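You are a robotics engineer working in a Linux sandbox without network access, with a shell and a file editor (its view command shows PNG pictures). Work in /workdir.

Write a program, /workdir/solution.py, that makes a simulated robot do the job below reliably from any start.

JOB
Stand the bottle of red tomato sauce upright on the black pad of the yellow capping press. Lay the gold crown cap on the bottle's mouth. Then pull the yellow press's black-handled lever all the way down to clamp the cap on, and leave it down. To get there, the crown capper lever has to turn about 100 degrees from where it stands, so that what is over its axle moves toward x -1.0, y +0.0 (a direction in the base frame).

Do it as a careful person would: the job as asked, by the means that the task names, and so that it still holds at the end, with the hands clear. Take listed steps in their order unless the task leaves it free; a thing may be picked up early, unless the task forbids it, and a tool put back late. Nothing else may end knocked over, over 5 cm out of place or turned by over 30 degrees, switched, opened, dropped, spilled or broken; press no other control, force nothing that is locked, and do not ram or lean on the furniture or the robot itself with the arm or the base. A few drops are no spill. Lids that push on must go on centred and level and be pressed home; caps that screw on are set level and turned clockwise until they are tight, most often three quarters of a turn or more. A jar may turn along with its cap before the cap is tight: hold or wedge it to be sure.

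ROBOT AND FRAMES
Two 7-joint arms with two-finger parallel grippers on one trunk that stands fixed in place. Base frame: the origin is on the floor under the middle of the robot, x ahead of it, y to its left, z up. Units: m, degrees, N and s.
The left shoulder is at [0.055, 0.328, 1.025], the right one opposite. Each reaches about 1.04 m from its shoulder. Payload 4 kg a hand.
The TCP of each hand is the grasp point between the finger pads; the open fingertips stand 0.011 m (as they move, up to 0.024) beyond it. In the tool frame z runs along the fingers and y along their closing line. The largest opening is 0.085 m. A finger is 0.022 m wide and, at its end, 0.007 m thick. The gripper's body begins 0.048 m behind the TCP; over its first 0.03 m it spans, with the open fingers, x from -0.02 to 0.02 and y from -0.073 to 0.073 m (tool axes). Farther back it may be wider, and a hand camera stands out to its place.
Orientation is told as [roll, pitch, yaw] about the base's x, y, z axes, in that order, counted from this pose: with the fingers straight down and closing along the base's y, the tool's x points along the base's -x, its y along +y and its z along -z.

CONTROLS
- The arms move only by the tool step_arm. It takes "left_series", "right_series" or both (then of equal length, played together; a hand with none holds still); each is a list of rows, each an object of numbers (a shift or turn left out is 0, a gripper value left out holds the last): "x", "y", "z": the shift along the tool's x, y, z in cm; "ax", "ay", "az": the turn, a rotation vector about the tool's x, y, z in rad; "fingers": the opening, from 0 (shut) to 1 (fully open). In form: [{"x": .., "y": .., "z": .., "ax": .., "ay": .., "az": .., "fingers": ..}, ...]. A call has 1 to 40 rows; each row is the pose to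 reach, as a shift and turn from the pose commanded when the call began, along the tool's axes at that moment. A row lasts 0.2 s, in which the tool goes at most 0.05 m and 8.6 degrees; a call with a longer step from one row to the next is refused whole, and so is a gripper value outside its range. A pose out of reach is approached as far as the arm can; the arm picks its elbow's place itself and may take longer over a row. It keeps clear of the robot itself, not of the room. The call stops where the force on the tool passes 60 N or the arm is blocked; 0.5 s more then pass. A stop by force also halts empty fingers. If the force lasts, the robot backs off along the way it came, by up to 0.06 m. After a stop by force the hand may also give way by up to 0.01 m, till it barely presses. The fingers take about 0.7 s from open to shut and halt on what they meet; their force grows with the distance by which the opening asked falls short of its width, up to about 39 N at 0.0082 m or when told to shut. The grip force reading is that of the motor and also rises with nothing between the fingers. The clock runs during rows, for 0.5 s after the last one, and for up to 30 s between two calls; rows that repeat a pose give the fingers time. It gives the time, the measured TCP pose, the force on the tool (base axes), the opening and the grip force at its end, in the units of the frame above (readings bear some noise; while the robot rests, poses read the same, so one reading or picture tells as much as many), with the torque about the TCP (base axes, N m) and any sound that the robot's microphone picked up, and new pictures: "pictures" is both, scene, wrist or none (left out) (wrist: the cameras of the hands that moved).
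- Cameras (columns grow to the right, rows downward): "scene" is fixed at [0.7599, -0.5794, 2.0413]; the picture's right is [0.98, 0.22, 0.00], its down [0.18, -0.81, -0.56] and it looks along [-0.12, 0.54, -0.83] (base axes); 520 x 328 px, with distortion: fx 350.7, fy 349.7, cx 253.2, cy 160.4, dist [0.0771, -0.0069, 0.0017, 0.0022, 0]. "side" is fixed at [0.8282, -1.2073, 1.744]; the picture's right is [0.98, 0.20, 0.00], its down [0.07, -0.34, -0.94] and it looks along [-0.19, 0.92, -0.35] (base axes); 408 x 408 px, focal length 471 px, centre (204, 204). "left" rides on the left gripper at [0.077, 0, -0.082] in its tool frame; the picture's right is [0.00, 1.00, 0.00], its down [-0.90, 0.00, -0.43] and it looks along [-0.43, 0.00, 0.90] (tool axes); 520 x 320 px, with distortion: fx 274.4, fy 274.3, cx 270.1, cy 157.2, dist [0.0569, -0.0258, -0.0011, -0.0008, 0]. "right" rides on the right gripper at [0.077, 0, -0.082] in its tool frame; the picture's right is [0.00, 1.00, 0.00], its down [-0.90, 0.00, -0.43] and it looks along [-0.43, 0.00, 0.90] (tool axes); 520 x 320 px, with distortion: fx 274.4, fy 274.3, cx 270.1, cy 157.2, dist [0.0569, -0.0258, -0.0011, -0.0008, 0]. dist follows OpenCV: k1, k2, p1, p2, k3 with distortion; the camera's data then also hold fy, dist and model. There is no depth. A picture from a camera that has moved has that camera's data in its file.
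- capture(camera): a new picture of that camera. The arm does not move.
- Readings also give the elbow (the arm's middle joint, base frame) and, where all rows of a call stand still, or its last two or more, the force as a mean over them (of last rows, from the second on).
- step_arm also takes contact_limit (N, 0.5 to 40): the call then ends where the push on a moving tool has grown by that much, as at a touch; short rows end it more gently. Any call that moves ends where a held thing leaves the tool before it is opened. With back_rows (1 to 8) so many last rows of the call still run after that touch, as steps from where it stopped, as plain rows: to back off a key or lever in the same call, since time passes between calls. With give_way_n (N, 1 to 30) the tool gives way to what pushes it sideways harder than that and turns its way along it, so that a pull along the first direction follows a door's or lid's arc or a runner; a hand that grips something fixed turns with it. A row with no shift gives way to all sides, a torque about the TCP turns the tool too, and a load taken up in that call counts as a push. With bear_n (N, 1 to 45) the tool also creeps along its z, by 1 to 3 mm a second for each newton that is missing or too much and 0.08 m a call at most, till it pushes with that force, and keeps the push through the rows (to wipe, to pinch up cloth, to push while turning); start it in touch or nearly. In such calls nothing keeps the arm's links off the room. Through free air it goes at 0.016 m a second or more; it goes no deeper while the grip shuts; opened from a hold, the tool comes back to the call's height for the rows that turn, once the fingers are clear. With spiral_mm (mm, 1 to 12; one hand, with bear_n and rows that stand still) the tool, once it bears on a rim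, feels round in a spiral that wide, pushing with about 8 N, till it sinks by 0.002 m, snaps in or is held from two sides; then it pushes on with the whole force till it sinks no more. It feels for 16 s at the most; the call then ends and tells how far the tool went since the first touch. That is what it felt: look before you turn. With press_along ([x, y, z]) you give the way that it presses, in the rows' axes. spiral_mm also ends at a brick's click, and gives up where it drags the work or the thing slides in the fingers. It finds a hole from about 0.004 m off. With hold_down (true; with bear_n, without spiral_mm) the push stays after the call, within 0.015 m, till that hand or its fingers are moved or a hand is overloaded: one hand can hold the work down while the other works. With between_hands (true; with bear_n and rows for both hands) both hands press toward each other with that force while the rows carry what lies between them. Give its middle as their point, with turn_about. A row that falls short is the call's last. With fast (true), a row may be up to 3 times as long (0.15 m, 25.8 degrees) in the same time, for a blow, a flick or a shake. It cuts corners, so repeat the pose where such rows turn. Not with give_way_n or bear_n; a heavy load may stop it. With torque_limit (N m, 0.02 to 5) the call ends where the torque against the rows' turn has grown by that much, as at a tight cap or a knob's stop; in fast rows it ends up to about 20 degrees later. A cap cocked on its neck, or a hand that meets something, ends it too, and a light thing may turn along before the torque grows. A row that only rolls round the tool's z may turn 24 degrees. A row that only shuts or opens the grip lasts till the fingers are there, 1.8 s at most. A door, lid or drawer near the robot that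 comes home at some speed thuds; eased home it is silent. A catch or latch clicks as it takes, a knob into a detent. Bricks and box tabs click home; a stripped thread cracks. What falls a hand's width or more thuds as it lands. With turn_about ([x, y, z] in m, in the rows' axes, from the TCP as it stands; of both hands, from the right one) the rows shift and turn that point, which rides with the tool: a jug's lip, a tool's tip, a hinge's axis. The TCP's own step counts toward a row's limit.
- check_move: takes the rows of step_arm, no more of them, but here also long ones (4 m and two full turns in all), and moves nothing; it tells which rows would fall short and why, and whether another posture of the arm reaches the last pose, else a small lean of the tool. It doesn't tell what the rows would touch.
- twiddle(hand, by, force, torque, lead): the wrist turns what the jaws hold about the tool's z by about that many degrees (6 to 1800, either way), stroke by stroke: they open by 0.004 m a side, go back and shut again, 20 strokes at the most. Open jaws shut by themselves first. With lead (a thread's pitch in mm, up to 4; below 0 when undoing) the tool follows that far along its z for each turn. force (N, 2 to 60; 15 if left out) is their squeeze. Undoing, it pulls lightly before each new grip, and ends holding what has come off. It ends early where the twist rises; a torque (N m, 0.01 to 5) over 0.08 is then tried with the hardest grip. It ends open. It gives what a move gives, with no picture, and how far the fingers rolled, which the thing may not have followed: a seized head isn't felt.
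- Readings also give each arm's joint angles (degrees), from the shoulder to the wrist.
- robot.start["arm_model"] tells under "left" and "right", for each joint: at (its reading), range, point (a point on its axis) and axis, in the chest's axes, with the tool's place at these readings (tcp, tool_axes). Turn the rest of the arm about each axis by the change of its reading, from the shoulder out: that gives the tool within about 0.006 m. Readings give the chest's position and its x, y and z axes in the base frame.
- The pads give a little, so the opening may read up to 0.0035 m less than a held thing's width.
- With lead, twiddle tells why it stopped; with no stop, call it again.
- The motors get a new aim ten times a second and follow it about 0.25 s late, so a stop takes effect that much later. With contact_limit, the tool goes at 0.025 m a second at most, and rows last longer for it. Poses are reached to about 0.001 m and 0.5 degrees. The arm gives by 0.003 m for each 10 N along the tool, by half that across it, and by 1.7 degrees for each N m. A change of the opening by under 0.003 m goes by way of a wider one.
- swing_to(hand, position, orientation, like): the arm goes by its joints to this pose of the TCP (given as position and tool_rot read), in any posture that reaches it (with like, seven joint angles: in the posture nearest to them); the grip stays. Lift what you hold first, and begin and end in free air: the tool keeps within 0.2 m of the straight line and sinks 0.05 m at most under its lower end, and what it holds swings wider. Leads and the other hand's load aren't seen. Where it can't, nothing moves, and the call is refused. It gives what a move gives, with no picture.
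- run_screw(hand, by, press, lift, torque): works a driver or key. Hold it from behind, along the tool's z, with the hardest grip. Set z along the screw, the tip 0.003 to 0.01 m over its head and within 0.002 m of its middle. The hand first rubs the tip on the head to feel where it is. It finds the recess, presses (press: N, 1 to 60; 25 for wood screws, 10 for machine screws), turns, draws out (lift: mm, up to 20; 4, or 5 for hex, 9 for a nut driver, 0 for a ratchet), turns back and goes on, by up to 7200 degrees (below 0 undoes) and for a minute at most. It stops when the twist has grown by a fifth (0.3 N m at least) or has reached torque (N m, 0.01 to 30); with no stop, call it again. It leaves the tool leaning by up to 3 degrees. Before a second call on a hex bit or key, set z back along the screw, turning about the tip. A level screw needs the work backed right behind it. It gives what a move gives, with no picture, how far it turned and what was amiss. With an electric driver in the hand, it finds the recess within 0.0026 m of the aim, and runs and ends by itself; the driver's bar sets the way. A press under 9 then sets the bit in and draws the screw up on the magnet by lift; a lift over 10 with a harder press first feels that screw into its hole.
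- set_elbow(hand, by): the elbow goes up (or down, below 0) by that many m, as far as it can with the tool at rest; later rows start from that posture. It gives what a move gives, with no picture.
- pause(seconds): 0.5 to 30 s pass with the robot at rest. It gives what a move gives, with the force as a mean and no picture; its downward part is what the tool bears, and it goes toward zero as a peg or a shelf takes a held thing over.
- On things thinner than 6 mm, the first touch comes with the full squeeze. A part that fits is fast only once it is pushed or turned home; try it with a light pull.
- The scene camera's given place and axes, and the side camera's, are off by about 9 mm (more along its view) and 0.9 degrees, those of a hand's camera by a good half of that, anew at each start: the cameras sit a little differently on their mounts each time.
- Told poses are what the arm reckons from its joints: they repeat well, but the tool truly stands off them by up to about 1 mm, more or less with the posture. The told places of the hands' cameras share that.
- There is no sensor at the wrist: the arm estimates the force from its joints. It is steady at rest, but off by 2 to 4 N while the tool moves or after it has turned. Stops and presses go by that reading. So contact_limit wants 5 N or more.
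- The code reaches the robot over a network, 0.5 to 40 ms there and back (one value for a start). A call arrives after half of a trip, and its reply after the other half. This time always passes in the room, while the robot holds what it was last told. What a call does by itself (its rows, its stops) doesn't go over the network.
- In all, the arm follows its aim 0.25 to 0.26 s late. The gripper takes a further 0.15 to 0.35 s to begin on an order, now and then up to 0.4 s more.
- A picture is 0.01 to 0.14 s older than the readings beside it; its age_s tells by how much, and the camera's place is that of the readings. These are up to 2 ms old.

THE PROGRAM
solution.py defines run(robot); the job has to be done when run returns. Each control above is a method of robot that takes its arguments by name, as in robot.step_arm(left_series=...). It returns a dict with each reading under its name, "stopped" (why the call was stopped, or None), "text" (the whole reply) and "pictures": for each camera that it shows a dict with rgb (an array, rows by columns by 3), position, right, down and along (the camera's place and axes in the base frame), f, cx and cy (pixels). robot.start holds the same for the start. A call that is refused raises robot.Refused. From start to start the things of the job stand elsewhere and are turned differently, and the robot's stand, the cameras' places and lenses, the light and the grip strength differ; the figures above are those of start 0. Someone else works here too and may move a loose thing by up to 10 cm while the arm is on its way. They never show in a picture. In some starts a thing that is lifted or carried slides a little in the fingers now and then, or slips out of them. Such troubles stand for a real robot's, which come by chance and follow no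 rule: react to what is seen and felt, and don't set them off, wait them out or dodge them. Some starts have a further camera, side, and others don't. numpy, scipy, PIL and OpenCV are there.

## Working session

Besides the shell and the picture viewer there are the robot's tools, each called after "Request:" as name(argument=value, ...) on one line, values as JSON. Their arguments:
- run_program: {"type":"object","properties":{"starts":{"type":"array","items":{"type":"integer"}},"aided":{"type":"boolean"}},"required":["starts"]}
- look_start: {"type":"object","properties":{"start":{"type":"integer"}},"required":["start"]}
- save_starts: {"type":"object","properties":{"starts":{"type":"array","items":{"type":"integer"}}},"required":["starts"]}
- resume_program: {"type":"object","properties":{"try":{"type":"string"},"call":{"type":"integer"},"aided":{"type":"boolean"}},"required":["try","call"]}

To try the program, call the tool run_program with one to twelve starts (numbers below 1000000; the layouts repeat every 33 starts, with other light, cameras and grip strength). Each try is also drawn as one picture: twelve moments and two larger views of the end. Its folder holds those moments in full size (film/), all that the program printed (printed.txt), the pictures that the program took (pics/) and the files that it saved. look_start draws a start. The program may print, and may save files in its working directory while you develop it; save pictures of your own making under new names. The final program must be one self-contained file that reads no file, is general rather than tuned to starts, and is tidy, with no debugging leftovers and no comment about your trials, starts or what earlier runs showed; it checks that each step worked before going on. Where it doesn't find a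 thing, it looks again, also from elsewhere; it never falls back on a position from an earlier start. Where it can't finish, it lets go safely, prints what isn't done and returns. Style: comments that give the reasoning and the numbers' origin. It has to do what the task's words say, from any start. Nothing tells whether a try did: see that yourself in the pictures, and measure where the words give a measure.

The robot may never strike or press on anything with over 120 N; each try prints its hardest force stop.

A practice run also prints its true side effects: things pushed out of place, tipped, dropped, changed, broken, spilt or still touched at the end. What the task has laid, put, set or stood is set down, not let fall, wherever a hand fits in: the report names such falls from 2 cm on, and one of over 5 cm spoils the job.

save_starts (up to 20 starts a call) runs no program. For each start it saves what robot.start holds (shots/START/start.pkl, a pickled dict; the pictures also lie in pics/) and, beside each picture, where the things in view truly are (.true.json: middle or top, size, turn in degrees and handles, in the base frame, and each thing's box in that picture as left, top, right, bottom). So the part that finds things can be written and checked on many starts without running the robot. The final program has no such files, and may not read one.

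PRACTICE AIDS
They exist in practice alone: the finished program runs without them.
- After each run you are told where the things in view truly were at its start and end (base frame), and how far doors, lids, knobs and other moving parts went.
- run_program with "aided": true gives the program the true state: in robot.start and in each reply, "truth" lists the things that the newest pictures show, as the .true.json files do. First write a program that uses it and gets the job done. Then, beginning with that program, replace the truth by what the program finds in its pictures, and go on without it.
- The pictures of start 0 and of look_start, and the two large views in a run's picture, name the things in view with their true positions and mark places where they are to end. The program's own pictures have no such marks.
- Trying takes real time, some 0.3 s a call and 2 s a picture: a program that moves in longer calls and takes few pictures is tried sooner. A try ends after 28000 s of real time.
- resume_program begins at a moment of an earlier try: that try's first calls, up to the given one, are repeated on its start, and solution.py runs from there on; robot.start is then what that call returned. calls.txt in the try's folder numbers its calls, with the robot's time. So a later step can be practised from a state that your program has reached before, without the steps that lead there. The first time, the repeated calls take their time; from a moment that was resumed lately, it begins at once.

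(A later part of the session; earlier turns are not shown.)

View /workdir/runs/026_start121/film.png

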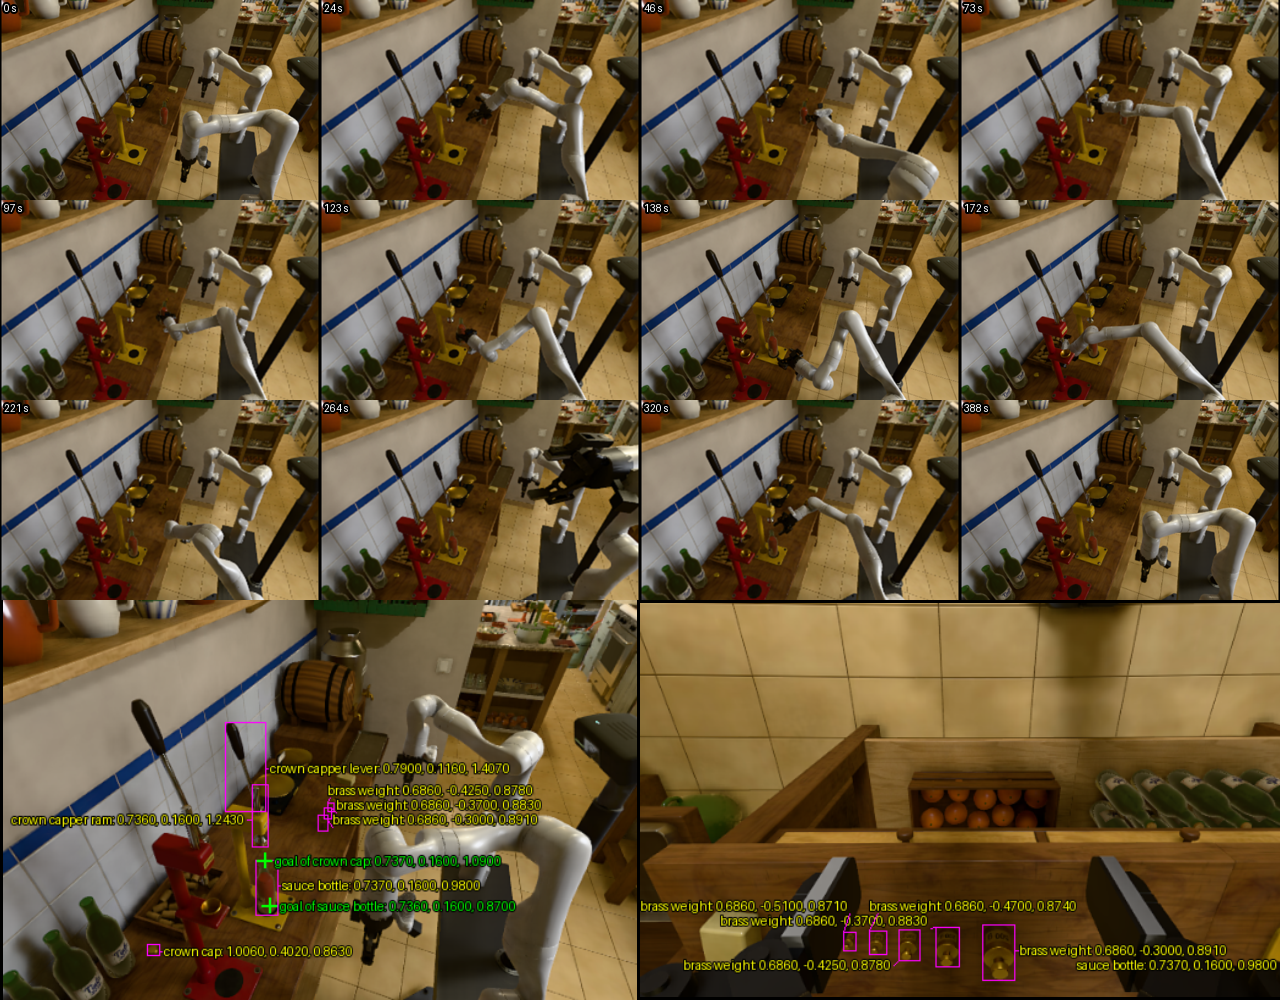

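```bash
cd /workdir; sed -n 420,860p solution.py
```

```text
    pad = np.vstack([ring(0.012, PAD_TOP, 4), ring(0.026, PAD_TOP, 8)])
    around = np.vstack([lattice(np.linspace(-0.07, 0.1, 5), (-0.085, 0.085), 0.0),
                        lattice((-0.092, 0.122), np.linspace(-0.06, 0.06, 4), 0.0)])
    column = lattice(COLUMN_X, 0.0, np.linspace(0.04, 0.34, 10))
    head = lattice((-0.005, 0.035, 0.075), (-0.008, 0.008), (0.38, 0.405))
    beside = np.array([0.0, CORKER_Y, 0.0])
    groups = [(view.paint, plate, 3), (view.dark, pad, 2), (1 - view.yellow, around, 1),
              (view.yellow, column, 2), (view.yellow, head, 1), (view.red, plate + beside, 1.5),
              (view.dark, pad + beside, 0.5), (view.red, column * (1, 1, 1.5) + beside, 1.5)]
    turns = Rotation.from_euler("z", poses[:, 2:], degrees=True).as_matrix()
    origins = np.c_[poses[:, :2], np.full(len(poses), BENCH_Z)]
    total = sum(weight * view.share(layer, points @ turns.swapaxes(1, 2) + origins[:, None], 0.3)
                for layer, points, weight in groups)
    return total / sum(weight for _, _, weight in groups)


def polish_press(view, pose):
    """Climb from a pose (x, y, yaw) to the best match nearby: (match, pose)."""
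    for size in (1.0, 1.0, 0.5, 0.25):
        steps = size * np.arange(-2, 3)
        poses = pose + lattice(0.006 * steps, 0.006 * steps, 2.5 * steps)
        match = press_match(view, poses)
        pose = poses[match >= match.max() - 0.002].mean(0)
    return match.max(), pose


def spot_press(view):
    """Search all that the arms could reach for a dark disc on yellow, then try every
    turn of the press about the best spots: (match, pose)."""
    cell = 0.005
    xs, ys = np.arange(-0.6, 1.4, cell), np.arange(-1.4, 1.4, cell)
    pixels = view.project(lattice(xs, ys, BENCH_Z + PAD_TOP)).reshape(len(xs), len(ys), 2)
    radius = np.hypot(*np.mgrid[-13:14, -13:14]) * cell
    found = 1.0
    for layer, mask in ((view.paint, (radius > 0.04) & (radius < 0.064)),
                        (view.dark, radius < 0.028)):
        rectified = view.read(layer, pixels) * view.shows(pixels)
        found = found * (0.1 + cv2.filter2D(rectified, -1, (mask / mask.sum()).astype(np.float32)))
    poses = np.vstack([lattice(xs[i] + np.array([-0.012, 0, 0.012]),
                               ys[j] + np.array([-0.012, 0, 0.012]), np.arange(-180, 180, 6))
                       for i, j in peaks(found, 9, 12)])
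    return polish_press(view, poses[np.argmax(press_match(view, poses))])


def outline(view, cloud, spacing):
    """Points along the silhouette of a convex cloud, `spacing` pixels apart, and the
    outward direction of the silhouette in the picture at each."""
    flat = view.flat(cloud) * view.focal
    hull = cv2.convexHull(flat.astype(np.float32), returnPoints=False)[:, 0]
    hull = np.r_[hull, hull[0]]
    sides = np.diff(flat[hull], axis=0)
    lengths = np.linalg.norm(sides, axis=1) + 1e-9
    ends = np.r_[0.0, np.cumsum(lengths)]
    along = np.arange(0.0, ends[-1], spacing)
    side = np.searchsorted(ends, along, side="right") - 1
    share = ((along - ends[side]) / lengths[side])[:, None]
    points = cloud[hull[side]] * (1 - share) + cloud[hull[side + 1]] * share
    return points, sides[side][:, ::-1] * (1, -1) / lengths[side, None]


def edges_near(view, pixels, normals, inside, outside, reach):
    """Look along each normal for the edge that has the layer `inside` before it and
    `outside` behind it.  Gives its distance in pixels and whether it is a clear one."""
    steps = np.arange(-reach - 3, reach + 3.1, 0.5)
    line = pixels[:, None] + steps[:, None] * normals[:, None]
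    colour = view.read(view.rgb, line)
    slope = np.linalg.norm(colour[:, 2:] - colour[:, :-2], axis=2)
    gate = view.read(inside, line[:, :-12]) * view.read(outside, line[:, 12:])
    score = slope[:, 5:-5] * gate
    best, rows = score.argmax(1), np.arange(len(pixels))
    around = best[:, None] + 5 + np.arange(-4, 5)
    weight = slope[rows[:, None], around]
    weight = np.maximum(weight - 0.5 * weight.max(1, keepdims=True), 0) + 1e-6
    distance = (steps[1:-1][around] * weight).sum(1) / weight.sum(1)
    clear = (score[rows, best] > 7) & (gate[rows, best] > 0.5) & view.shows(line).all(1)
    return distance, clear


def press_edges(view, bench):
    """Find the outlines of both pads and both columns in a hand's picture.  Gives rows of
    (point in the bench frame, normal in the picture, edge's place along that normal),
    or None if the picture doesn't show them well.  The view is left aligned to them."""
    def column(y, top):
        return np.vstack([ring(COLUMN_R, z, 48, COLUMN_X, y) for z in (0.045, top)])

    parts = [(ring(PAD_R, PAD_TOP), view.dark, view.paint),
             (ring(0.040, PAD_TOP, y=CORKER_Y), view.dark, view.red),
             (column(0.0, 0.35), view.yellow, 1 - view.yellow),
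             (column(CORKER_Y, 0.29), view.red, 1 - view.red)]
    mount = np.zeros(6)
    for reach in (9, 5, 3, 2):
        found = []
        for cloud, inside, outside in parts:
            points, normals = outline(view, bench.to_base(cloud), 3.0)
            pixels = view.project(points)
            distance, clear = edges_near(view, pixels, normals, inside, outside, reach)
            # A column runs on into its foot and head, so only its sides are edges.
            clear &= np.abs(points[:, 2, None] - BENCH_Z - (0.045, 0.29, 0.35)).min(1) > 0.002
            along = (pixels * normals).sum(1) + distance
            found.append(np.c_[bench.to_bench(points), normals, along][clear])
        edges = np.vstack(found)
        if sum(len(part) >= 6 for part in found) < 3:
            return None
        mount = least_squares(lambda m: np.r_[edge_errors(view, edges, m, bench), m / 0.03], mount,
                              loss="soft_l1", f_scale=0.4, x_scale=0.001).x
    close = np.abs(edge_errors(view, edges, mount, bench)) < 0.8
    return edges[close] if close.sum() > 80 and close.mean() > 0.6 else None


def finger_edges(views, mount):
    """As press_edges, but in the tool frame, for the far edge and the tip of both open pads:
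    (view, edges), or None.  The pads keep their place in a hand's pictures while all else
    moves, so the median of the pictures shows them on a plain ground."""
    median = np.median([view.rgb for view in views], 0)
    view = hand_view(dict(views[0].picture, rgb=median), (np.zeros(3), np.eye(3)), mount)
    dark, first = ramp(view.bright, 75, 55), mount
    lines = [line for y in (-MAX_OPENING / 2, MAX_OPENING / 2)
             for line in (lattice(-0.011, y, np.linspace(-0.02, 0.005, 14)),
                          lattice(np.linspace(-0.006, 0.006, 10), y, fingertip(MAX_OPENING)))]
    for reach in (6, 3, 2):
        found = []
        for points in lines:
            pixels = view.project(points)
            normal = unit(pixels[-1] - pixels[0])[::-1] * (1, -1)
            normals = np.tile(-np.sign(normal[0] * points[0, 1]) * normal, (len(points), 1))
            distance, clear = edges_near(view, pixels, normals, dark, 1 - dark, reach)
            found.append(np.c_[points, normals, (pixels * normals).sum(1) + distance][clear])
        if min(len(part) for part in found) < 3:
            return None
        edges = np.vstack(found)
        mount = least_squares(lambda m: np.r_[edge_errors(view, edges, m), (m - first) / 0.003], mount,
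                              loss="soft_l1", f_scale=0.4, x_scale=0.001).x
    return (view, edges) if edge_errors(view, edges, mount).std() < 0.3 else None


def edge_errors(view, edges, mount, bench=None):
    view.place(mount)
    points = bench.to_base(edges[:, :3]) if bench else edges[:, :3]
    return (view.project(points) * edges[:, 3:5]).sum(1) - edges[:, 5]


def fit_press(sightings, bench, fingers=None):
    """The bench and the camera's mount that explain all (view, edges) of one hand at once.
    The mount's error turns with the hand and the bench's doesn't, which tells them apart.
    The fingers' edges count threefold, since the joints' errors don't enter them."""
    def errors(x):
        rows = [edge_errors(view, edges, x[3:], Bench(*x[:3])) for view, edges in sightings]
        rows += [3 * edge_errors(*fingers, x[3:])] if fingers else []
        return np.concatenate(rows + [0.3 * x[3:] / MOUNT_SPREAD])

    x = least_squares(errors, np.r_[bench.pose_xy, np.zeros(6)], loss="soft_l1", f_scale=0.4,
                      x_scale=np.r_[0.001, 0.001, 0.2, np.full(6, 0.001)]).x
    return Bench(*x[:3]), x[3:]


# ------------------------------------------------------------------ the bottle and the cap
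def standing(places):
    """Places (bench frame) at the height of what lies under them: bench or base plate."""
    places = np.array(places, float) * (1, 1, 0)
    places[..., 2] = np.where(block_distance(places, BASE_PLATES) <= 0, PAD_TOP, 0.0)
    return places


def bench_grid(step):
    xs, ys = np.arange(-0.19, 0.37, step), np.arange(-0.88, 0.57, step)
    return standing(lattice(xs, ys, 0.0)).reshape(len(xs), len(ys), 3)


def in_sight(eye, points, blocks):
    """Whether no block lies between the eye and each point (bench frame)."""
    share = np.linspace(0.0, 1.0, 40)[:, None, None] ** 1.5
    return block_distance(points + share * (eye - points), blocks).min(0) > 0.002


def around(place, reach, step):
    offsets = np.arange(-reach, reach + step / 2, step)
    return place + lattice(offsets, offsets, 0.0)


def facing(view, places):
    """For each place (base frame), rows of axes: toward the camera, across, up."""
    toward = unit((view.position - places) * (1, 1, 0))
    return np.stack([toward, np.cross(UP, toward), np.broadcast_to(UP, toward.shape)], -2)


def near_side(radius, z, count, kept):
    """Of a ring of `count` points in such axes, those that lie toward the camera."""
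    return np.roll(ring(radius, z, count), kept // 2, 0)[:kept]


def spot_wine(views, bench):
    """The places that the first wine bottle may have: its foot and the two beside it are
    dark and far less warm in colour than the wood before them."""
    xs, ys, _ = (np.arange(low, high, 0.005) for low, high in WINE_CORNER.T)
    firsts, match = lattice(xs, ys, 0.0), 0.0
    feet = bench.to_base(firsts[:, None] + lattice(0.0, WINE_PITCH * np.arange(3), 0.0))
    for view in views:
        pixels = view.project(bench.to_base(bench_grid(0.02)))
        wood = np.median(view.read(view.warmth, pixels[view.shows(pixels)]))
        green = ramp(view.warmth, wood - 0.06, wood - 0.16) * ramp(view.bright, 150, 110)
        glass, before = (feet[..., None, :] + near_side(radius, z, 16, 5) @ facing(view, feet)
                         for radius, z in ((WINE_R - 0.003, 0.012), (WINE_R + 0.009, 0.0)))
        match = match + np.maximum(view.share(green, glass) - view.share(green, before, 1.0), 0).mean(1)
    return firsts[match > 0.85 * match.max()] if match.max() > 1.0 else WINE_CORNER


def bottle_match(view, feet):
    """How well the colours fit the bottle at these feet (base frame); 1 at best."""
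    def share(layer, points, unseen):
        return view.share(layer, feet[:, None] + points @ axes, unseen)

    axes = facing(view, feet)
    body = np.vstack([lattice(0.0, (-0.018, 0.0, 0.018), (0.025, 0.06, 0.1, 0.13)),
                      lattice(0.02, (-0.01, 0.01), 0.016), lattice(0.0, (-0.01, 0.01), 0.15)])
    beside = np.vstack([lattice(0.0, (-0.038, 0.038), (0.02, 0.07, 0.13)),
                        lattice(0.04, (-0.012, 0.012), 0.0), lattice(0.0, (-0.012, 0.012), 0.2)])
    neck = lattice(0.0, 0.0, (0.19, 0.2, 0.21))
    return ((share(view.sauce, body, 0.3) - share(view.sauce, beside, 0.0))
            * (0.8 + 0.2 * share(ramp(view.tint, 0.02, 0.08), neck, 0.5)))


def spot_bottle(view, bench):
    """(match, foot in the bench frame) of the best place on the whole bench."""
    feet = bench_grid(0.005).reshape(-1, 3)
    match = bottle_match(view, bench.to_base(feet))
    best = np.flatnonzero(match > match.max() - 0.04)
    best = best[np.linalg.norm(feet[best] - feet[np.argmax(match)], axis=1) < 0.06]
    foot = feet[best].mean(0)
    # The thick glass of the foot hides sauce, so the colours fit best 0.01 m too far off.
    return match.max(), standing(foot + 0.01 * unit((bench.to_bench(view.position) - foot) * (1, 1, 0)))


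def fit_bottle(view, bench, near):
    """(match of outline and colours, foot in the bench frame) for the best place about there.
    For low views only: seen from above, the glass mirrors too much."""
    sauce = np.vstack([ring(r, z) for r, z in SAUCE_PROFILE])
    foot = bench.to_base(near)
    nearer, aside = np.arange(-0.04, 0.041, 0.004), np.arange(-0.016, 0.017, 0.001)
    shifts = lattice(nearer, aside, 0.0) @ facing(view, foot)
    points, normals = outline(view, foot + sauce, 4.0)
    pixels = view.project(points + shifts[:, None])
    step = view.read(view.tint, pixels + 2.5 * normals) - view.read(view.tint, pixels - 2.5 * normals)
    foot = foot + shifts[np.argmax((np.clip(step, 0, 0.1) * view.shows(pixels)).mean(1))]
    inside, outside = ramp(view.tint, -0.02, -0.07), ramp(view.tint, -0.07, -0.02)
    for reach in (3, 2, 1.5):
        foot[2] = BENCH_Z + standing(bench.to_bench(foot))[2]
        points, normals = outline(view, foot + sauce, 2.0)
        shift, fitting = pull_to_edges(view, points, normals, inside, outside, reach, (0.01, 0.01, 0.0005))
        foot = foot + shift
    # The corker's red column gives as good an outline, but its colours match by 0.3 at most.
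    colours = bottle_match(view, foot[None])[0]
    return (fitting + colours) / 2 if colours > 0.37 else 0.0, standing(bench.to_bench(foot))


def pull_to_edges(view, points, normals, inside, outside, reach, spread):
    """The shift that lays points (base frame) on the picture's edges, held back by how far
    it is expected to go along each axis; and the share of the points that then fit."""
    pixels = view.project(points)
    distance, clear = edges_near(view, pixels, normals, inside, outside, reach)
    if clear.sum() < 10:
        return np.zeros(3), 0.0

    def errors(shift):
        return (((view.project(points + shift) - pixels) * normals).sum(1) - distance)[clear]

    def costs(shift):       # an edge counts less and less as it lies over 0.7 pixels off
        e = errors(shift) / 0.7
        return np.r_[0.7 * np.sign(e) * np.sqrt(np.log1p(e * e)), shift / spread]

    shift = least_squares(costs, np.zeros(3), x_scale=0.001).x
    return shift, (np.abs(errors(shift)) < 1.0).sum() / max(view.shows(pixels, 6).sum(), 0.5 * len(points))


def cap_edges(view, places, flipped):
    """The cap's visible edges at these places (base frame), with their normals in the picture:
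    the upper rim, the near half of the lower one and the two sloping sides.  Upside down, it
    is a mere disc, for its skirt then mirrors the bench."""
    sides = [np.linspace((0, side * CAP_R, 0), (0, side * CAP_TOP_R, CAP_H), 6) for side in (-1, 1)]
    curves = ([ring(CAP_R, CAP_H)] if flipped
              else [ring(CAP_TOP_R, CAP_H, 32), near_side(CAP_R, 0.0, 40, 19)] + sides)
    points = [places[:, None] + curve @ facing(view, places) for curve in curves]
    tangents = np.concatenate([unit(np.gradient(view.project(p), axis=1) + 1e-9) for p in points], 1)
    return np.concatenate(points, 1), tangents[..., ::-1] * (1, -1)


def cap_face(view, places, flipped):
    """Points on the part of the cap that is gold: the skirt's near side, or else the disc.
    The upright cap's top mirrors whatever is behind it."""
    face = ring(0.012, CAP_H, 16) if flipped else near_side(0.0143, CAP_H / 2, 24, 9)
    return places[:, None] + face @ facing(view, places)


def cap_doubt(view, places, flipped):
    """What to take off a match.  Shadows and edges on the press's plate fit a cap's outline by
    half, but have yellow all round and no metal's shine.  And what shines is no plain disc."""
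    face = view.read(np.log(view.bright + 15), view.project(cap_face(view, places, flipped)))
    paint = view.share(view.yellow, places[:, None] + ring(0.026, 0.0, 12))
    if flipped:
        return 0.25 * paint + 0.4 * ramp(np.abs(np.diff(face)).max(1), 0.12, 0.3)
    return 0.25 * paint * ramp(face.std(1), 0.25, 0.12)


def cap_match(view, places, flipped, blur):
    """How well the picture's edges fit the cap at these places; 1 at best."""
    def contrast(offset):
        a, b = view.read(colour, pixels + offset), view.read(colour, pixels - offset)
        return np.linalg.norm(a - b, axis=-1)

    colour = cv2.GaussianBlur(np.log(view.rgb + 15), (0, 0), blur)
    points, normals = cap_edges(view, places, flipped)
    pixels = view.project(points)
    edge = contrast(1.3 * blur * normals) - contrast(1.3 * blur * normals[..., ::-1] * (1, -1))
    gold = view.share(view.yellow, cap_face(view, places, flipped))
    return (np.tanh(edge / 0.12) * view.shows(pixels)).mean(1) * (0.5 + 0.5 * gold)


def fit_cap(view, bench, near, flipped):
    """(match, middle of the cap's underside in the bench frame) for the best fit about there."""
    place = bench.to_base(near)
    pixel = np.linalg.norm(place - view.position) / view.focal[0]       # metres
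    for reach, step, rises in ((0.014, 0.002, (0.0,)), (0.004, 0.001, np.linspace(-0.002, 0.002, 5))):
        places = np.vstack([around(place + rise * UP, reach, step) for rise in rises])
        match = cap_match(view, places, flipped, max(0.6 * step / pixel, 0.8))
        place = places[np.argmax(match - 10 * np.abs(places[:, 2] - place[2]))]
    rough, anywhere = place, np.ones_like(view.tint)
    for reach in (2, 1):
        [points], [normals] = cap_edges(view, place[None], flipped)
        shift, _ = pull_to_edges(view, points, normals, anywhere, anywhere, reach, (0.005, 0.005, 0.001))
        place = place + shift
    # Before yellow paint the edges can lead astray, which shows in an unlikely height.
    if abs(bench.to_bench(place)[2] - near[2]) > 0.0035:
        place = rough
    match = cap_match(view, place[None], flipped, 1.0) - cap_doubt(view, place[None], flipped)
    return match[0], bench.to_bench(place)


def cap_spots(view, bench, blocks):
    """(match, place in the bench frame) for the likeliest places on the whole bench.  Gold in
    line with a block is brass or paint, and the yellow plate's bolts look like small caps."""
    grid = bench_grid(0.004)
    places = grid.reshape(-1, 3)
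    tried = np.flatnonzero(view.share(view.yellow, cap_face(view, bench.to_base(places), False)) > 0.4)
    tried = tried[block_distance(places[tried] + 0.002 * UP, BOLTS + blocks) > CAP_R - 0.005]
    tried = tried[in_sight(bench.to_bench(view.position), places[tried] + CAP_H * UP, blocks)]
    if not len(tried):
        return []
    spots = bench.to_base(places[tried])
    blur = 0.002 * view.focal[0] / np.median(np.linalg.norm(spots - view.position, axis=1))
    match = np.zeros(len(places))
    match[tried] = cap_match(view, spots, False, max(blur, 0.8)) - cap_doubt(view, spots, False)
    match = match.reshape(grid.shape[:2])
    return [(match[i, j], grid[i, j]) for i, j in peaks(match, 7, 3) if match[i, j] > 0.2]


# ------------------------------------------------------------------ one arm
class Arm:
    """Plans and makes one arm's moves.  The robot keeps clear of itself only, so
    every move is first checked here against the room."""

    def __init__(self, robot, name, room):
        start = robot.start
        self.robot, self.name, self.room = robot, name, room
        self.chain = Chain(start["arm_model"][name], start["chest position"], start["chest axes"])
        self.shoulder = self.chain.points[1]
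        self.other = None
        self.mount = None                  # correction of the camera's told place
        self.bench = None                  # the bench as this arm's camera and joints find it
        self.sightings = []                # the pictures of the press that both come from
        self.exact = False                 # whether some of them are from near
        self.random = np.random.default_rng(0)
        self.note(start)
        self.aim = self.pose
        self.home = self.q
        self.resting = self.body()
        self.opening = self.width

    def note(self, reply):
        def reading(key):
            return np.array(reply[f"{self.name}_{key}"], float)
        R = Rotation.from_euler("xyz", reading("tool_rot"), degrees=True).as_matrix() @ TOOL_DOWN
        self.pose = (reading("position"), R)
        self.q = np.radians(reading("joint angles"))
        self.width = float(reading("grip_width"))
        self.force = reading("contact_force")
        self.stopped = reply.get("stopped")
        self.short = "out of reach" in reply.get("text", "")

    # ---- clearances
    def hand_clearance(self, p, R, blocks, opening):
        balls = np.vstack([hand_balls(opening), pad_balls(opening)])
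        centres = p[..., None, :] + balls[:, :3] @ R.swapaxes(-1, -2)
        return (block_distance(self.room.bench.to_bench(centres), blocks) - balls[:, 3]).min(-1)

    def hand_gap(self, stations, blocks, opening):
        """The hand's least clearance on the straight moves between these stations."""
        poses = list(stations[:1]) + through(stations, 0.02, 8.0)
        p, R = (np.array([pose[j] for pose in poses]) for j in (0, 1))
        return self.hand_clearance(p, R, blocks, opening).min()

    def body(self):
        """This arm where it rests while the other one works, as blocks in the base frame."""
        p, R, points, _ = self.chain.forward(self.home[None])
        centres, radii = arm_balls(points)
        balls = list(zip(centres[0], radii))
        balls += [(p[0] + R[0] @ (0.015, 0, z), 0.08) for z in (-0.03, -0.12)]
        return [block(x, y, (z - 0.85 * r, z + 0.85 * r), r) for (x, y, z), r in balls] + self.foot()

    def foot(self):
        x, y, _ = self.chain.points[0]
        return [block(x, y, (0.7, self.shoulder[2] + 0.05), 0.055)]

    def clearances(self, q, groups, hand=True):
        """A row for each posture: how far the arm stays from each group of blocks and,
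        last, from the robot itself."""
        p, R, points, _ = self.chain.forward(q)
        centres, radii = arm_balls(points)
        columns = [(block_distance(self.room.bench.to_bench(centres), blocks) - radii).min(1)
                   for blocks in groups]
        if hand:
            columns = [np.minimum(column, self.hand_clearance(p, R, blocks, self.opening))
                       for column, blocks in zip(columns, groups)]
        ends = p[:, None] + np.array([(0, 0, -0.03), (0.02, 0, -0.12)]) @ R.swapaxes(1, 2)
        centres, radii = np.concatenate([centres, ends], 1), np.r_[radii, 0.07, 0.08]
        robot = (block_distance(centres, TRUNK + self.other.resting) - radii).min(1)
        own = (block_distance(centres[:, 7:], self.foot()) - radii[7:]).min(1)
        gaps = np.linalg.norm(centres[:, 11:, None] - centres[:, None, :4], axis=-1)
        folded = (gaps - radii[11:, None] - radii[:4]).min((1, 2))
        return np.stack(columns + [np.minimum.reduce([robot - 0.01, own, folded])], 1)

    # ---- planning
    def follow(self, q, ways, blocks):
        """Predict how the arm follows each way (equally many poses) from its posture q.
        Gives the last postures and a merit: 0 is barely possible, 1 is comfortable."""
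        merit = np.ones(len(q))
        for k in range(len(ways[0])):
            live = np.flatnonzero(merit > 0)
            if not len(live):
                break
            p, R = (np.array([ways[i][k][j] for i in live]) for j in (0, 1))
            moved, miss = self.chain.solve(q[live], p, R, 4, damping=0.003)
            jump = np.degrees(np.abs(moved - q[live]).max(1))
```

```bash
cd /workdir; sed -n 860,1340p solution.py
```

```text
            jump = np.degrees(np.abs(moved - q[live]).max(1))
            bend = np.degrees(moved[:, 3])
            terms = [(self.chain.slack(moved) - 4) / 14,
                     (self.clearances(moved, [blocks], hand=False).min(1) - 0.012) / 0.04,
                     (bend - 14) / 20,                      # a stretched arm is soft and jerky
                     (32 - jump) / 16, np.where(miss < 0.001, 1.0, -1.0)]
            merit[live] = np.minimum(merit[live], np.minimum.reduce(terms))
            q = q.copy()
            q[live] = moved
        return q, merit

    def postures(self, poses, tries):
        """Several postures for each pose: (index of the pose, posture)."""
        index = np.repeat(np.arange(len(poses)), tries)
        p, R = (np.array([pose[j] for pose in poses])[index] for j in (0, 1))
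        seeds = np.where(self.random.random((len(index), 1)) < 0.5, self.q, self.home)
        seeds = seeds + self.random.normal(size=seeds.shape) * (1.1, 0.5, 1.1, 0.3, 1.1, 0.6, 1.1)
        seeds[::tries] = self.q
        seeds = np.clip(seeds, self.chain.low + 0.2, self.chain.high - 0.2)
        q, _ = self.chain.solve(seeds, p, R, 22, damping=0.04, centring=0.25)
        q, miss = self.chain.solve(q, p, R, 3, damping=0.003)
        return index[miss < 0.0005], q[miss < 0.0005]

    def reaches(self, poses):
        """A quick first test, by the wrist's distance from the shoulder (the two long
        links measure 0.421 and 0.314; the wrist lies 0.3095 behind the TCP)."""
        span = np.linalg.norm([p - 0.3095 * R[:, 2] - self.shoulder for p, R in poses], axis=1)
        return span.max() < 0.73 and span.min() > 0.25

    def strain(self, poses):
        """How far the poses lie beyond the 0.93 m to which the shoulder holds out the full
        bottle; at 1 m it has only 3 N to spare, and the bottle drags till it is nearer."""
        return max(max(np.linalg.norm((p - self.shoulder)[:2]) for p, _ in poses) - 0.93, 0.0)

    def choose(self, ways, blocks, bonus, tries):
        """(score, way's index, first posture) for the ways that this arm can follow."""
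        index, q = self.postures([way[0] for way in ways], tries)
        if not len(index):
            return []
        _, merit = self.follow(q, [ways[i] for i in index], blocks)
        elbow = self.chain.forward(q)[2][:, 3, 2] - self.shoulder[2]
        travel = np.linalg.norm(q - self.q, axis=1)
        score = merit - 0.1 * travel + 0.5 * np.minimum(elbow - 0.15, 0) + np.asarray(bonus)[index]
        return [(score[i], index[i], q[i]) for i in np.flatnonzero(merit > 0)]

    def route(self, goal, blocks, zone, haste, margin=0.02):
        """Postures to pass on a clear way from the present one to `goal`, or None.  `zone`
        is where something only may be: the way can begin or end in it, but leaves it by
        `haste` m a radian.  Two random trees grow toward each other; then corners are cut."""
        ends = np.array([self.q, goal])
        groups = [blocks, zone]
        end_clearance = self.clearances(ends, groups)
        gain = np.array([0.04, haste, 0.04])       # m of clearance for each radian of the way

        def clear_share(a, b):
            count = int(np.abs(b - a).max() / 0.035) + 2
            share = np.linspace(0, 1, count)
            q = a + share[:, None] * (b - a)
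            # Near either end the way may be as tight as that end is itself.
            away = np.linalg.norm(q[:, None] - ends, axis=2, keepdims=True)
            need = np.minimum(margin, (end_clearance - 0.002 + gain * away).min(1))
            bad = np.flatnonzero((self.clearances(q, groups) < need).any(1))
            return 1.0 if not len(bad) else share[max(bad[0] - 2, 0)]

        if clear_share(*ends) == 1.0:
            return [goal]
        trees = [[(ends[0], None)], [(ends[1], None)]]

        def grow(tree, target):
            i = int(np.argmin([np.linalg.norm(q - target) for q, _ in tree]))
            share = clear_share(tree[i][0], target)
            if share > 0:
                tree.append((tree[i][0] + share * (target - tree[i][0]), i))
            return share

        def trace(tree):
            chain, i = [], len(tree) - 1
            while i is not None:
                chain.append(tree[i][0])
                i = tree[i][1]
            return chain

        for k in range(500):
            sample = ends[0] + self.random.random() * (ends[1] - ends[0])
            sample = sample + self.random.normal(size=7) * (0.35 + k / 400)
            sample = np.clip(sample, self.chain.low + 0.1, self.chain.high - 0.1)
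            a, b = trees[k % 2], trees[1 - k % 2]
            if grow(a, sample) > 0 and grow(b, a[-1][0]) == 1.0:
                chain = trace(trees[0])[::-1] + trace(trees[1])[1:]
                short, i = [], 0
                while i < len(chain) - 1:
                    i = next((j for j in range(len(chain) - 1, i + 1, -1)
                              if clear_share(chain[i], chain[j]) == 1.0), i + 1)
                    short.append(chain[i])
                return short
        return None

    # ---- moving
    def swing(self, goal, blocks, zone):
        """Go to a posture through open air.  Each swing_to is kept short, so that it
        stays on the checked way and in the posture meant."""
        stations = self.route(goal, blocks, zone, 0.12) or self.route(goal, blocks, zone, 0.02)
        if stations is None:
            return False
        for station in stations:
            start = self.q
            for count in range(int(np.abs(station - start).max() / 1.2) + 1, 30):
                q = start + np.linspace(0, 1, 2 * count + 1)[:, None] * (station - start)
                p = self.chain.forward(q)[0]
                if np.linalg.norm(p[1::2] - (p[:-1:2] + p[2::2]) / 2, axis=1).max() < 0.035:
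                    break
            for posture in q[2::2]:
                p, R, _, _ = self.chain.forward(posture[None])
                with warnings.catch_warnings():
                    warnings.simplefilter("ignore")     # level fingers: roll and yaw merge
                    angles = Rotation.from_matrix(R[0] @ TOOL_DOWN).as_euler("xyz", degrees=True)
                try:
                    self.note(self.robot.swing_to(
                        hand=self.name, position=p[0].tolist(), orientation=angles.tolist(),
                        like=np.degrees(posture).tolist()))
                except self.robot.Refused:
                    return False
                self.aim = (p[0], R[0])
                if self.stopped or np.abs(self.q - posture).max() > 0.3:
                    self.aim = self.pose
                    return False
        return True

    def play(self, poses, opening=None, **options):
        """Move the tool through poses, one a row.  False if it doesn't get to the last.  Rows
        count from the commanded pose, the aim, which a stop puts back to the measured one."""
        if opening is not None:
            self.opening = opening
        for first in range(0, len(poses), 40):
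            (p0, R0), rows = self.aim, []
            for p, R in poses[first:first + 40]:
                values = np.r_[100 * R0.T @ (p - p0), Rotation.from_matrix(R0.T @ R).as_rotvec()]
                rows.append(dict(zip(("x", "y", "z", "ax", "ay", "az"), values.tolist())))
                if opening is not None:
                    rows[-1]["fingers"] = float(np.clip(opening / MAX_OPENING, 0, 1))
            self.note(self.robot.step_arm(**{f"{self.name}_series": rows}, **options))
            self.aim = self.pose if self.stopped or self.short else (p, R)
            if self.stopped or self.short or np.linalg.norm(self.pose[0] - p) > 0.02:
                return False
        return True

    def go(self, *stations, step=0.03, degrees=6.0, **options):
        return self.play(through([self.aim, *stations], step, degrees), **options)

    def shift(self, offset, step=0.03, **options):
        return self.go((self.aim[0] + offset, self.aim[1]), step=step, **options)

    def grip(self, opening):
        self.play([self.aim] * 2, opening=opening)

    def rest_force(self):
        """The force on the tool as a mean at rest, which is steadier than one reading."""
        self.note(self.robot.pause(seconds=0.5))
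        return self.force

    def look(self):
        """A picture from the hand.  Its place is reckoned from the TCP's reading, so that
        what is measured in it and the moves made on that share the reading's error."""
        return hand_view(self.robot.capture(camera=self.name)["pictures"][self.name], self.pose, self.mount)


# ------------------------------------------------------------------ ways of the hand
# Each function lists the ways in which a step could be done, as (preference, stations):
# poses of the TCP that are joined by straight moves.  Places are in the bench frame.
ON_PAD = np.array([0.0, 0.0, PAD_TOP])
BOTTLE_GRIP = np.array([0.0, 0.0, 0.005])    # tool frame: where the bottle's axis crosses the pads
BOTTLE_HOLD = 0.100       # height of that grip, just over the bottle's centre of mass
BOTTLE_CARRY = 0.025      # its foot over the bench, so that a slip is a short one
BOTTLE_STEP = 0.020       # more, to cross the base plate, whose bolts stand 0.016 high
CAP_GRIP = np.array([0.011, 0.0, fingertip(2 * CAP_R)])      # the pads' lowest corner
CAP_OPENING = 0.044
CAP_CARRY = 0.026
HANDLE_GRIP = np.array([0.0, 0.0, 0.006])
HANDLE_OPENING = 0.07
LEVER_PULLED = 85.0       # so far the lever runs free; the bell meets the cap some 12 degrees later


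def view_ways(bench, target, azimuths, slants, distances, rolls=(0,)):
    return [(0.0, [bench.pose(*viewing(target, azimuth, slant, distance, roll))])
            for azimuth in azimuths for slant in slants for distance in distances for roll in rolls]


def shows_cap(eye, cap):
    """Whether a camera there sees a cap whole, from the foot of its near side up."""
    foot = cap + CAP_R * unit((eye - cap) * (1, 1, 0)) + 0.003 * UP
    return in_sight(eye, foot[None], BASE_PLATES + BOLTS + FURNITURE)[0]


def shut_corner(roll):
    """The lowest corner of the shut fingertips, with the camera underneath (0) or on top."""
    return np.array([0.011 if roll == 0 else -0.011, 0.0, fingertip(0.0)])


def gate_for(foot):
    """The spot beside the base plate from which the bottle is brought onto the pad: on
    the shortest way that passes the column and all else."""
    def off_plate(points):
        return block_distance(points * (1, 1, 0), BASE_PLATES[:1]) - BOTTLE_R

    if off_plate(foot[None])[0] < 0.016:
        return foot * (1, 1, 0)
    gates = lattice(np.arange(-0.14, 0.17, 0.005), np.arange(-0.13, 0.13, 0.005), 0.0)
    gates = gates[np.abs(off_plate(gates) - 0.016) < 0.003]
    share = np.linspace(0.1, 1, 12)[:, None, None]
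    before = block_distance(foot + share * (gates - foot) + 0.005 * UP, FURNITURE + BASE_PLATES)
    after = block_distance(share * gates + 0.05 * UP, FURNITURE)
    clearance = np.minimum(before, after).min(0) - BOTTLE_R
    length = np.linalg.norm(gates - foot, axis=1) + np.linalg.norm(gates, axis=1)
    return gates[np.argmax(20 * np.minimum(clearance, 0.013) - length)]


def bottle_ways(bench, foot):
    """Stations: far look, near look, grip, lifted, at the gate, raised there, over the
    pad, set down, away.  The fingers are nearly level and hold the body."""
    gate, hold = gate_for(foot), BOTTLE_HOLD * UP
    low = hold + BOTTLE_CARRY * UP
    high = low + (BOTTLE_STEP if foot[2] == 0 else 0.0) * UP
    ways = []
    for tilt in (62, 70, 77):       # steeper meets the palm; flatter, the camera meets the plate
        for take in range(-105, 106, 15):
            for put in range(-45, 61, 15):
                if abs(take - put) > (75 if foot[2] == 0 else 0):
                    continue
                R, S = leaning(take, tilt), leaning(put, tilt)
                share = np.linalg.norm(gate) / (np.linalg.norm(gate) + np.linalg.norm(gate - foot) + 1e-9)
                M = leaning(put + share * (take - put), tilt)
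                for back, rise in ((0.16, 0.03), (0.12, 0.07)):
                    stations = [(foot + hold - back * level(take) + rise * UP, R),
                                (foot + hold - 0.08 * level(take) + 0.015 * UP, R),
                                (foot + hold, R), (foot * (1, 1, 0) + low, R), (gate + low, M),
                                (gate + high, M), (high, S), (ON_PAD + hold, S),
                                (ON_PAD + hold - 0.12 * level(put) + 0.02 * UP, S)]
                    liking = -0.002 * (abs(take - put) + abs(put)) - 0.01 * abs(tilt - 70) - 5 * rise
                    ways.append((liking, [bench.pose(p, T, BOTTLE_GRIP) for p, T in stations]))
    return ways


def cap_taking(cap, take):
    """(preference, stations: far look, near look, grip, lifted) for the pads' lowest corner.
    Only at 45 degrees or flatter does the hand fit under the bell, and only so steep does
    its camera stay off the bench."""
    R = leaning(take, 45)
    points = [cap + 0.10 * UP - 0.04 * level(take), cap + 0.035 * UP, cap + 0.0003 * UP,
              np.r_[cap[:2], max(CAP_CARRY, cap[2] + 0.012)]]
    hidden = sum(not shows_cap(p + R @ (CAMERA_AT - CAP_GRIP), cap) for p in points[:2])
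    return -0.4 * hidden, [(p, R) for p in points]


def cap_ways(bench, cap, mouth):
    """Stations: those of taking it, by way of, beside the bottle, risen, over the mouth.
    The cap travels low, so that a slip is a short one, and rises last."""
    ways = []
    for take in range(-100, 121, 10):
        seeing, taking = cap_taking(cap, take)
        lifted, R = taking[-1]
        for put in range(-45, 61, 15):
            if abs(take - put) > 90:
                continue
            S = leaning(put, 45)
            beside = np.r_[mouth[:2], lifted[2]] - 0.11 * level(put)
            vias = [((lifted + beside) / 2, leaning((take + put) / 2, 45))]
            vias += [(lifted - back * level(take), R) for back in (0.1, 0.22)]
            for k, via in enumerate(vias):
                stations = taking + [via, (beside, S), (np.r_[beside[:2], mouth[2] + 0.012], S),
                                     (mouth + 0.008 * UP, S)]
                if via[0][0] > -0.17:       # not out over the bench's edge
                    # From 30 degrees aside, the gold cap shows clear of the yellow column.
                    liking = seeing - 0.002 * abs(take - put) - 0.01 * abs(abs(put) - 35) - 0.1 * k
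                    ways.append((liking, [bench.pose(p, T, CAP_GRIP) for p, T in stations]))
    return ways


def cap_turning_ways(bench, cap):
    """Stations: those of taking it, risen, at the bench's front, rolled by halves, lowered,
    away.  Taken at 45 degrees and let go at 78 with the hand rolled over, a cap has turned
    by 123 degrees and tips the rest of the way.  So flat a hand needs the bench's edge."""
    ways = []
    for take in range(-100, 121, 20):
        seeing, taking = cap_taking(cap, take)
        risen = np.r_[cap[:2], 0.06]
        for y in (-0.3, -0.2, CORKER_Y / 2, 0.38):
            spot = np.array([-0.125, y, 0.06])
            for put in (-25, 0, 25):
                S, flat = leaning(put, 45), leaning(put, 78) @ turn_z(180)
                for side in (-1, 1):
                    stations = taking + [(risen, taking[-1][1]), (spot, S), (spot, S @ turn_z(90 * side)),
                                         (spot, S @ turn_z(180)), (spot * (1, 1, 0.4), flat), (spot, flat)]
                    liking = seeing - 0.002 * abs(take - put) - np.linalg.norm(spot - risen)
                    ways.append((liking, [bench.pose(p, T, CAP_GRIP) for p, T in stations]))
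    return ways


def cap_sliding_ways(bench, cap, blocks):
    """Stations: look, fingertips on the cap, at the stroke's end, away.  A short stroke
    with the shut fingers brings a cap out of a corner and toward the bench's front."""
    front = np.array([-0.12, CORKER_Y / 2, 0.0])
    share = np.linspace(0, 1, 8)[:, None]
    strokes = []
    for direction in range(0, 360, 10):
        for length in (0.04, 0.07):
            end = cap + length * level(direction)
            room = block_distance(cap + share * (end - cap) + 0.003 * UP, blocks) - CAP_R
            if room.min() > min(room[0], 0.004) - 0.001 and end[0] > -0.15:
                strokes.append((1.5 * min(room[-1], 0.04) - np.linalg.norm(end - front), end))
    ways = []
    for gain, end in sorted(strokes, key=lambda stroke: -stroke[0])[:12]:
        lead = 0.003 * unit(end - cap)       # the fingertips creep ahead on the cap
        top = (CAP_H + 0.002) * UP
        for azimuth in range(-90, 91, 6):
            for tilt, roll in ((45, 0), (33, 0), (42, 180), (58, 180)):
                R = leaning(azimuth, tilt) @ turn_z(roll)
                points = [cap + 0.06 * UP, cap - lead + top, end + top, end + 0.06 * UP]
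                ways.append((10 * gain, [bench.pose(p, R, shut_corner(roll)) for p in points]))
    return ways


class Pull:
    """A way to hold the lever's handle through its swing.  The fingers point toward
    `azimuth`, their tilt goes from the first of `tilts` to the second, and they close
    square to the handle, which turns between the pads as it comes down."""

    def __init__(self, bench, azimuth, tilts, side):
        self.bench, self.azimuth, self.tilts, self.side = bench, azimuth, tilts, side

    def pose(self, angle, back=0.0):
        along = lever_direction(angle)
        fingers = leaning(self.azimuth, np.interp(angle, (0, LEVER_PULLED), self.tilts))[:, 2]
        closing = unit(np.cross(along, fingers)) if self.azimuth else np.array([0.0, 1.0, 0.0])
        closing = self.side * closing
        R = np.array([np.cross(closing, fingers), closing, fingers]).T
        return self.bench.pose(LEVER_PIVOT + HANDLE_AT * along - back * fingers, R, HANDLE_GRIP)

    def stations(self, start):
        arc = [self.pose(angle) for angle in np.linspace(start, LEVER_PULLED, 8)]
        return [self.pose(start, 0.08)] + arc + [self.pose(LEVER_PULLED, 0.08)]


class Push:
    """A way to press the handle down from above with the shut fingertips.  Clamping takes
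    about 24 N there, which is more than a grip holds for sure by friction."""

    def __init__(self, bench, azimuth, tilt, roll):
        self.bench, self.corner = bench, shut_corner(roll)
        self.R = leaning(azimuth, tilt) @ turn_z(roll)

    def pose(self, angle):
        top = LEVER_PIVOT + HANDLE_AT * lever_direction(angle) + HANDLE_R * lever_direction(angle - 90)
        return self.bench.pose(top, self.R, self.corner)

    def stations(self, start):
        return [self.pose(angle) for angle in np.linspace(start - 14, LEVER_DOWN + 8, 7)]

    def angle(self, pose):
        """The lever's angle when the fingertips, at this pose of the hand, lie on the handle."""
        x, _, z = self.bench.to_bench(pose[0] + pose[1] @ self.corner) - LEVER_PIVOT
        return LEVER_LEAN + np.degrees(np.arctan2(-x, z) + np.arcsin(HANDLE_R / np.hypot(x, z)))


# ------------------------------------------------------------------ the job
class Job:
    def __init__(self, robot):
        self.robot = robot
        self.arms = [Arm(robot, name, self) for name in ("left", "right")]
        self.arms[0].other, self.arms[1].other = self.arms[::-1]
        self.working = None       # the one arm that is away from its resting posture
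        self.bench = None
        self.doubt = 0.05         # how far off the bench may be: so much by a fixed camera
        self.apparent = {}        # the bench as each fixed camera sees it
        self.press_views = []     # pictures of the bench from the hands' calibration
        self.wine = wine_blocks(WINE_CORNER)
        self.bottle = None        # middle of its foot in the bench frame, while that is known
        self.cap = None           # the same for the cap
        self.flipped = False      # whether the cap lies upside down
        self.lost_at = None       # where the thing that is missing was last
        self.lever = 0.0          # degrees pulled
        self.done = 0             # how many of the three steps
        self.random = np.random.default_rng(0)

    # ---- getting an arm to the work
    def room(self, bottle=True, lever=True):
        blocks = BASE_PLATES + BOLTS + FURNITURE + self.wine + lever * lever_blocks(self.lever)
        blocks = grown(blocks, self.doubt)
        if bottle:
            blocks += ANY_BOTTLE if self.bottle is None else bottle_blocks(self.bottle)
        return blocks

    def rank(self, ways, blocks, opening, arms, gap):
        """(score, arm, way's index, first posture), best first, for the ways on which
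        the hand stays `gap` clear of the blocks and which an arm can follow."""
        ranking, gaps = [], {}
        for arm in arms:
            bonus = {}
            for i, (liking, stations) in enumerate(ways):
                if arm.reaches(stations):
                    if i not in gaps:
                        gaps[i] = arm.hand_gap(stations, blocks, opening)
                    if gaps[i] > gap:
                        bonus[i] = (liking + 50 * min(gaps[i] - gap - 0.012, 0)
                                    - 12 * (self.done == 0) * arm.strain(stations))
            order = sorted(bonus, key=bonus.get, reverse=True)
            found = []
            for first in range(0, len(order), 60):
                batch = order[first:first + 60]
                legs = [list(zip(ways[i][1], ways[i][1][1:])) for i in batch]
                counts = np.max([[steps_between(a, b, 0.06, 12.0) for a, b in leg] for leg in legs], 0)
                tracks = [ways[i][1][:1] + [pose for (a, b), count in zip(leg, counts)
                                            for pose in between(a, b, count)]
                          for i, leg in zip(batch, legs)]
                chosen = arm.choose(tracks, BENCH_TOP + blocks, [bonus[i] for i in batch], 14)
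                found += [(score + 0.4 * (arm is self.working), arm, batch[k], q) for score, k, q in chosen]
                if len(found) >= 40:
                    break
            ranking += found
        return sorted(ranking, key=lambda entry: -entry[0])

    def swing(self, arm, posture):
        """Through open air, if possible wide of the bottle, which may have been moved."""
        if self.working not in (None, arm) and not self.park():
            return False
        self.working = arm
        if self.bottle is None:
            self.rise(arm)
            return arm.swing(posture, BENCH_TOP + self.room(bottle=False), ANY_BOTTLE)
        return any(arm.swing(posture, BENCH_TOP + self.room(), bottle_blocks(self.bottle, spare))
                   for spare in ((0.0,) if self.done else (0.1, 0.0)))

    def rise(self, arm):
        """With the bottle out of sight, a low hand first goes back the way it points, and up."""
        p, R = arm.aim
        if arm.hand_clearance(p, R, ANY_BOTTLE, arm.opening) > 0:
            return
        blocks = self.room(bottle=False)
        for back in (0.1, 0.03, 0.2):
            behind = p - back * level(heading(R[:, 2]))
            stations = [arm.aim, (behind, R), (np.r_[behind[:2], BENCH_Z + 0.34], R)]
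            if (arm.hand_gap(stations, blocks, arm.opening) > 0
                    and arm.follow(arm.q[None], [through(stations, 0.05, 10)], blocks)[1][0] > 0):
                arm.go(*stations[1:])
                return

    def park(self):
        if self.working and self.swing(self.working, self.working.home):
            self.working = None
        return self.working is None

    def begin(self, ways, blocks, opening, arms, gap):
        """Bring an arm to the first station of the best way: (arm, way's index), or None."""
        ranking = self.rank(ways, blocks, opening, arms, gap)
        for _, arm, index, posture in ranking[:1] + ranking[1::max(1, len(ranking) // 6)]:
            if opening < arm.opening - 0.002:       # the station is clear only for a hand so narrow
                arm.grip(opening)
            if self.swing(arm, posture) and arm.go(ways[index][1][0], opening=opening):
                return arm, index
        return None

    def begin_work(self, ways_for, blocks, opening, gap):
        """As begin, with the arm's camera calibrated first.  `ways_for` lists the ways on a
        given bench.  Gives (arm, way's index, its stations), or None."""
        ranking = self.rank(ways_for(self.bench), blocks, opening, self.arms, gap)
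        for arm in dict.fromkeys(entry[1] for entry in ranking):
            if self.calibrate(arm):
                self.bench = arm.bench
                ways = ways_for(self.bench)
                begun = self.begin(ways, blocks, opening, [arm], gap)
                if begun:
                    return arm, begun[1], ways[begun[1]][1]
        return None

    # ---- the press
    def find_press(self):
        """A fixed camera tells roughly where the press is; a hand's camera then measures it."""
        pictures = self.robot.start["pictures"]
        seen = {name: spot_press(View(pictures[name])) for name in ("scene", "side") if name in pictures}
        self.apparent = {name: Bench(*pose) for name, (match, pose) in seen.items() if match > PRESS_SURE}
        sightings, spare_arms = list(seen.values()), list(self.arms)
        while not any(match > PRESS_SURE for match, _ in sightings):
```

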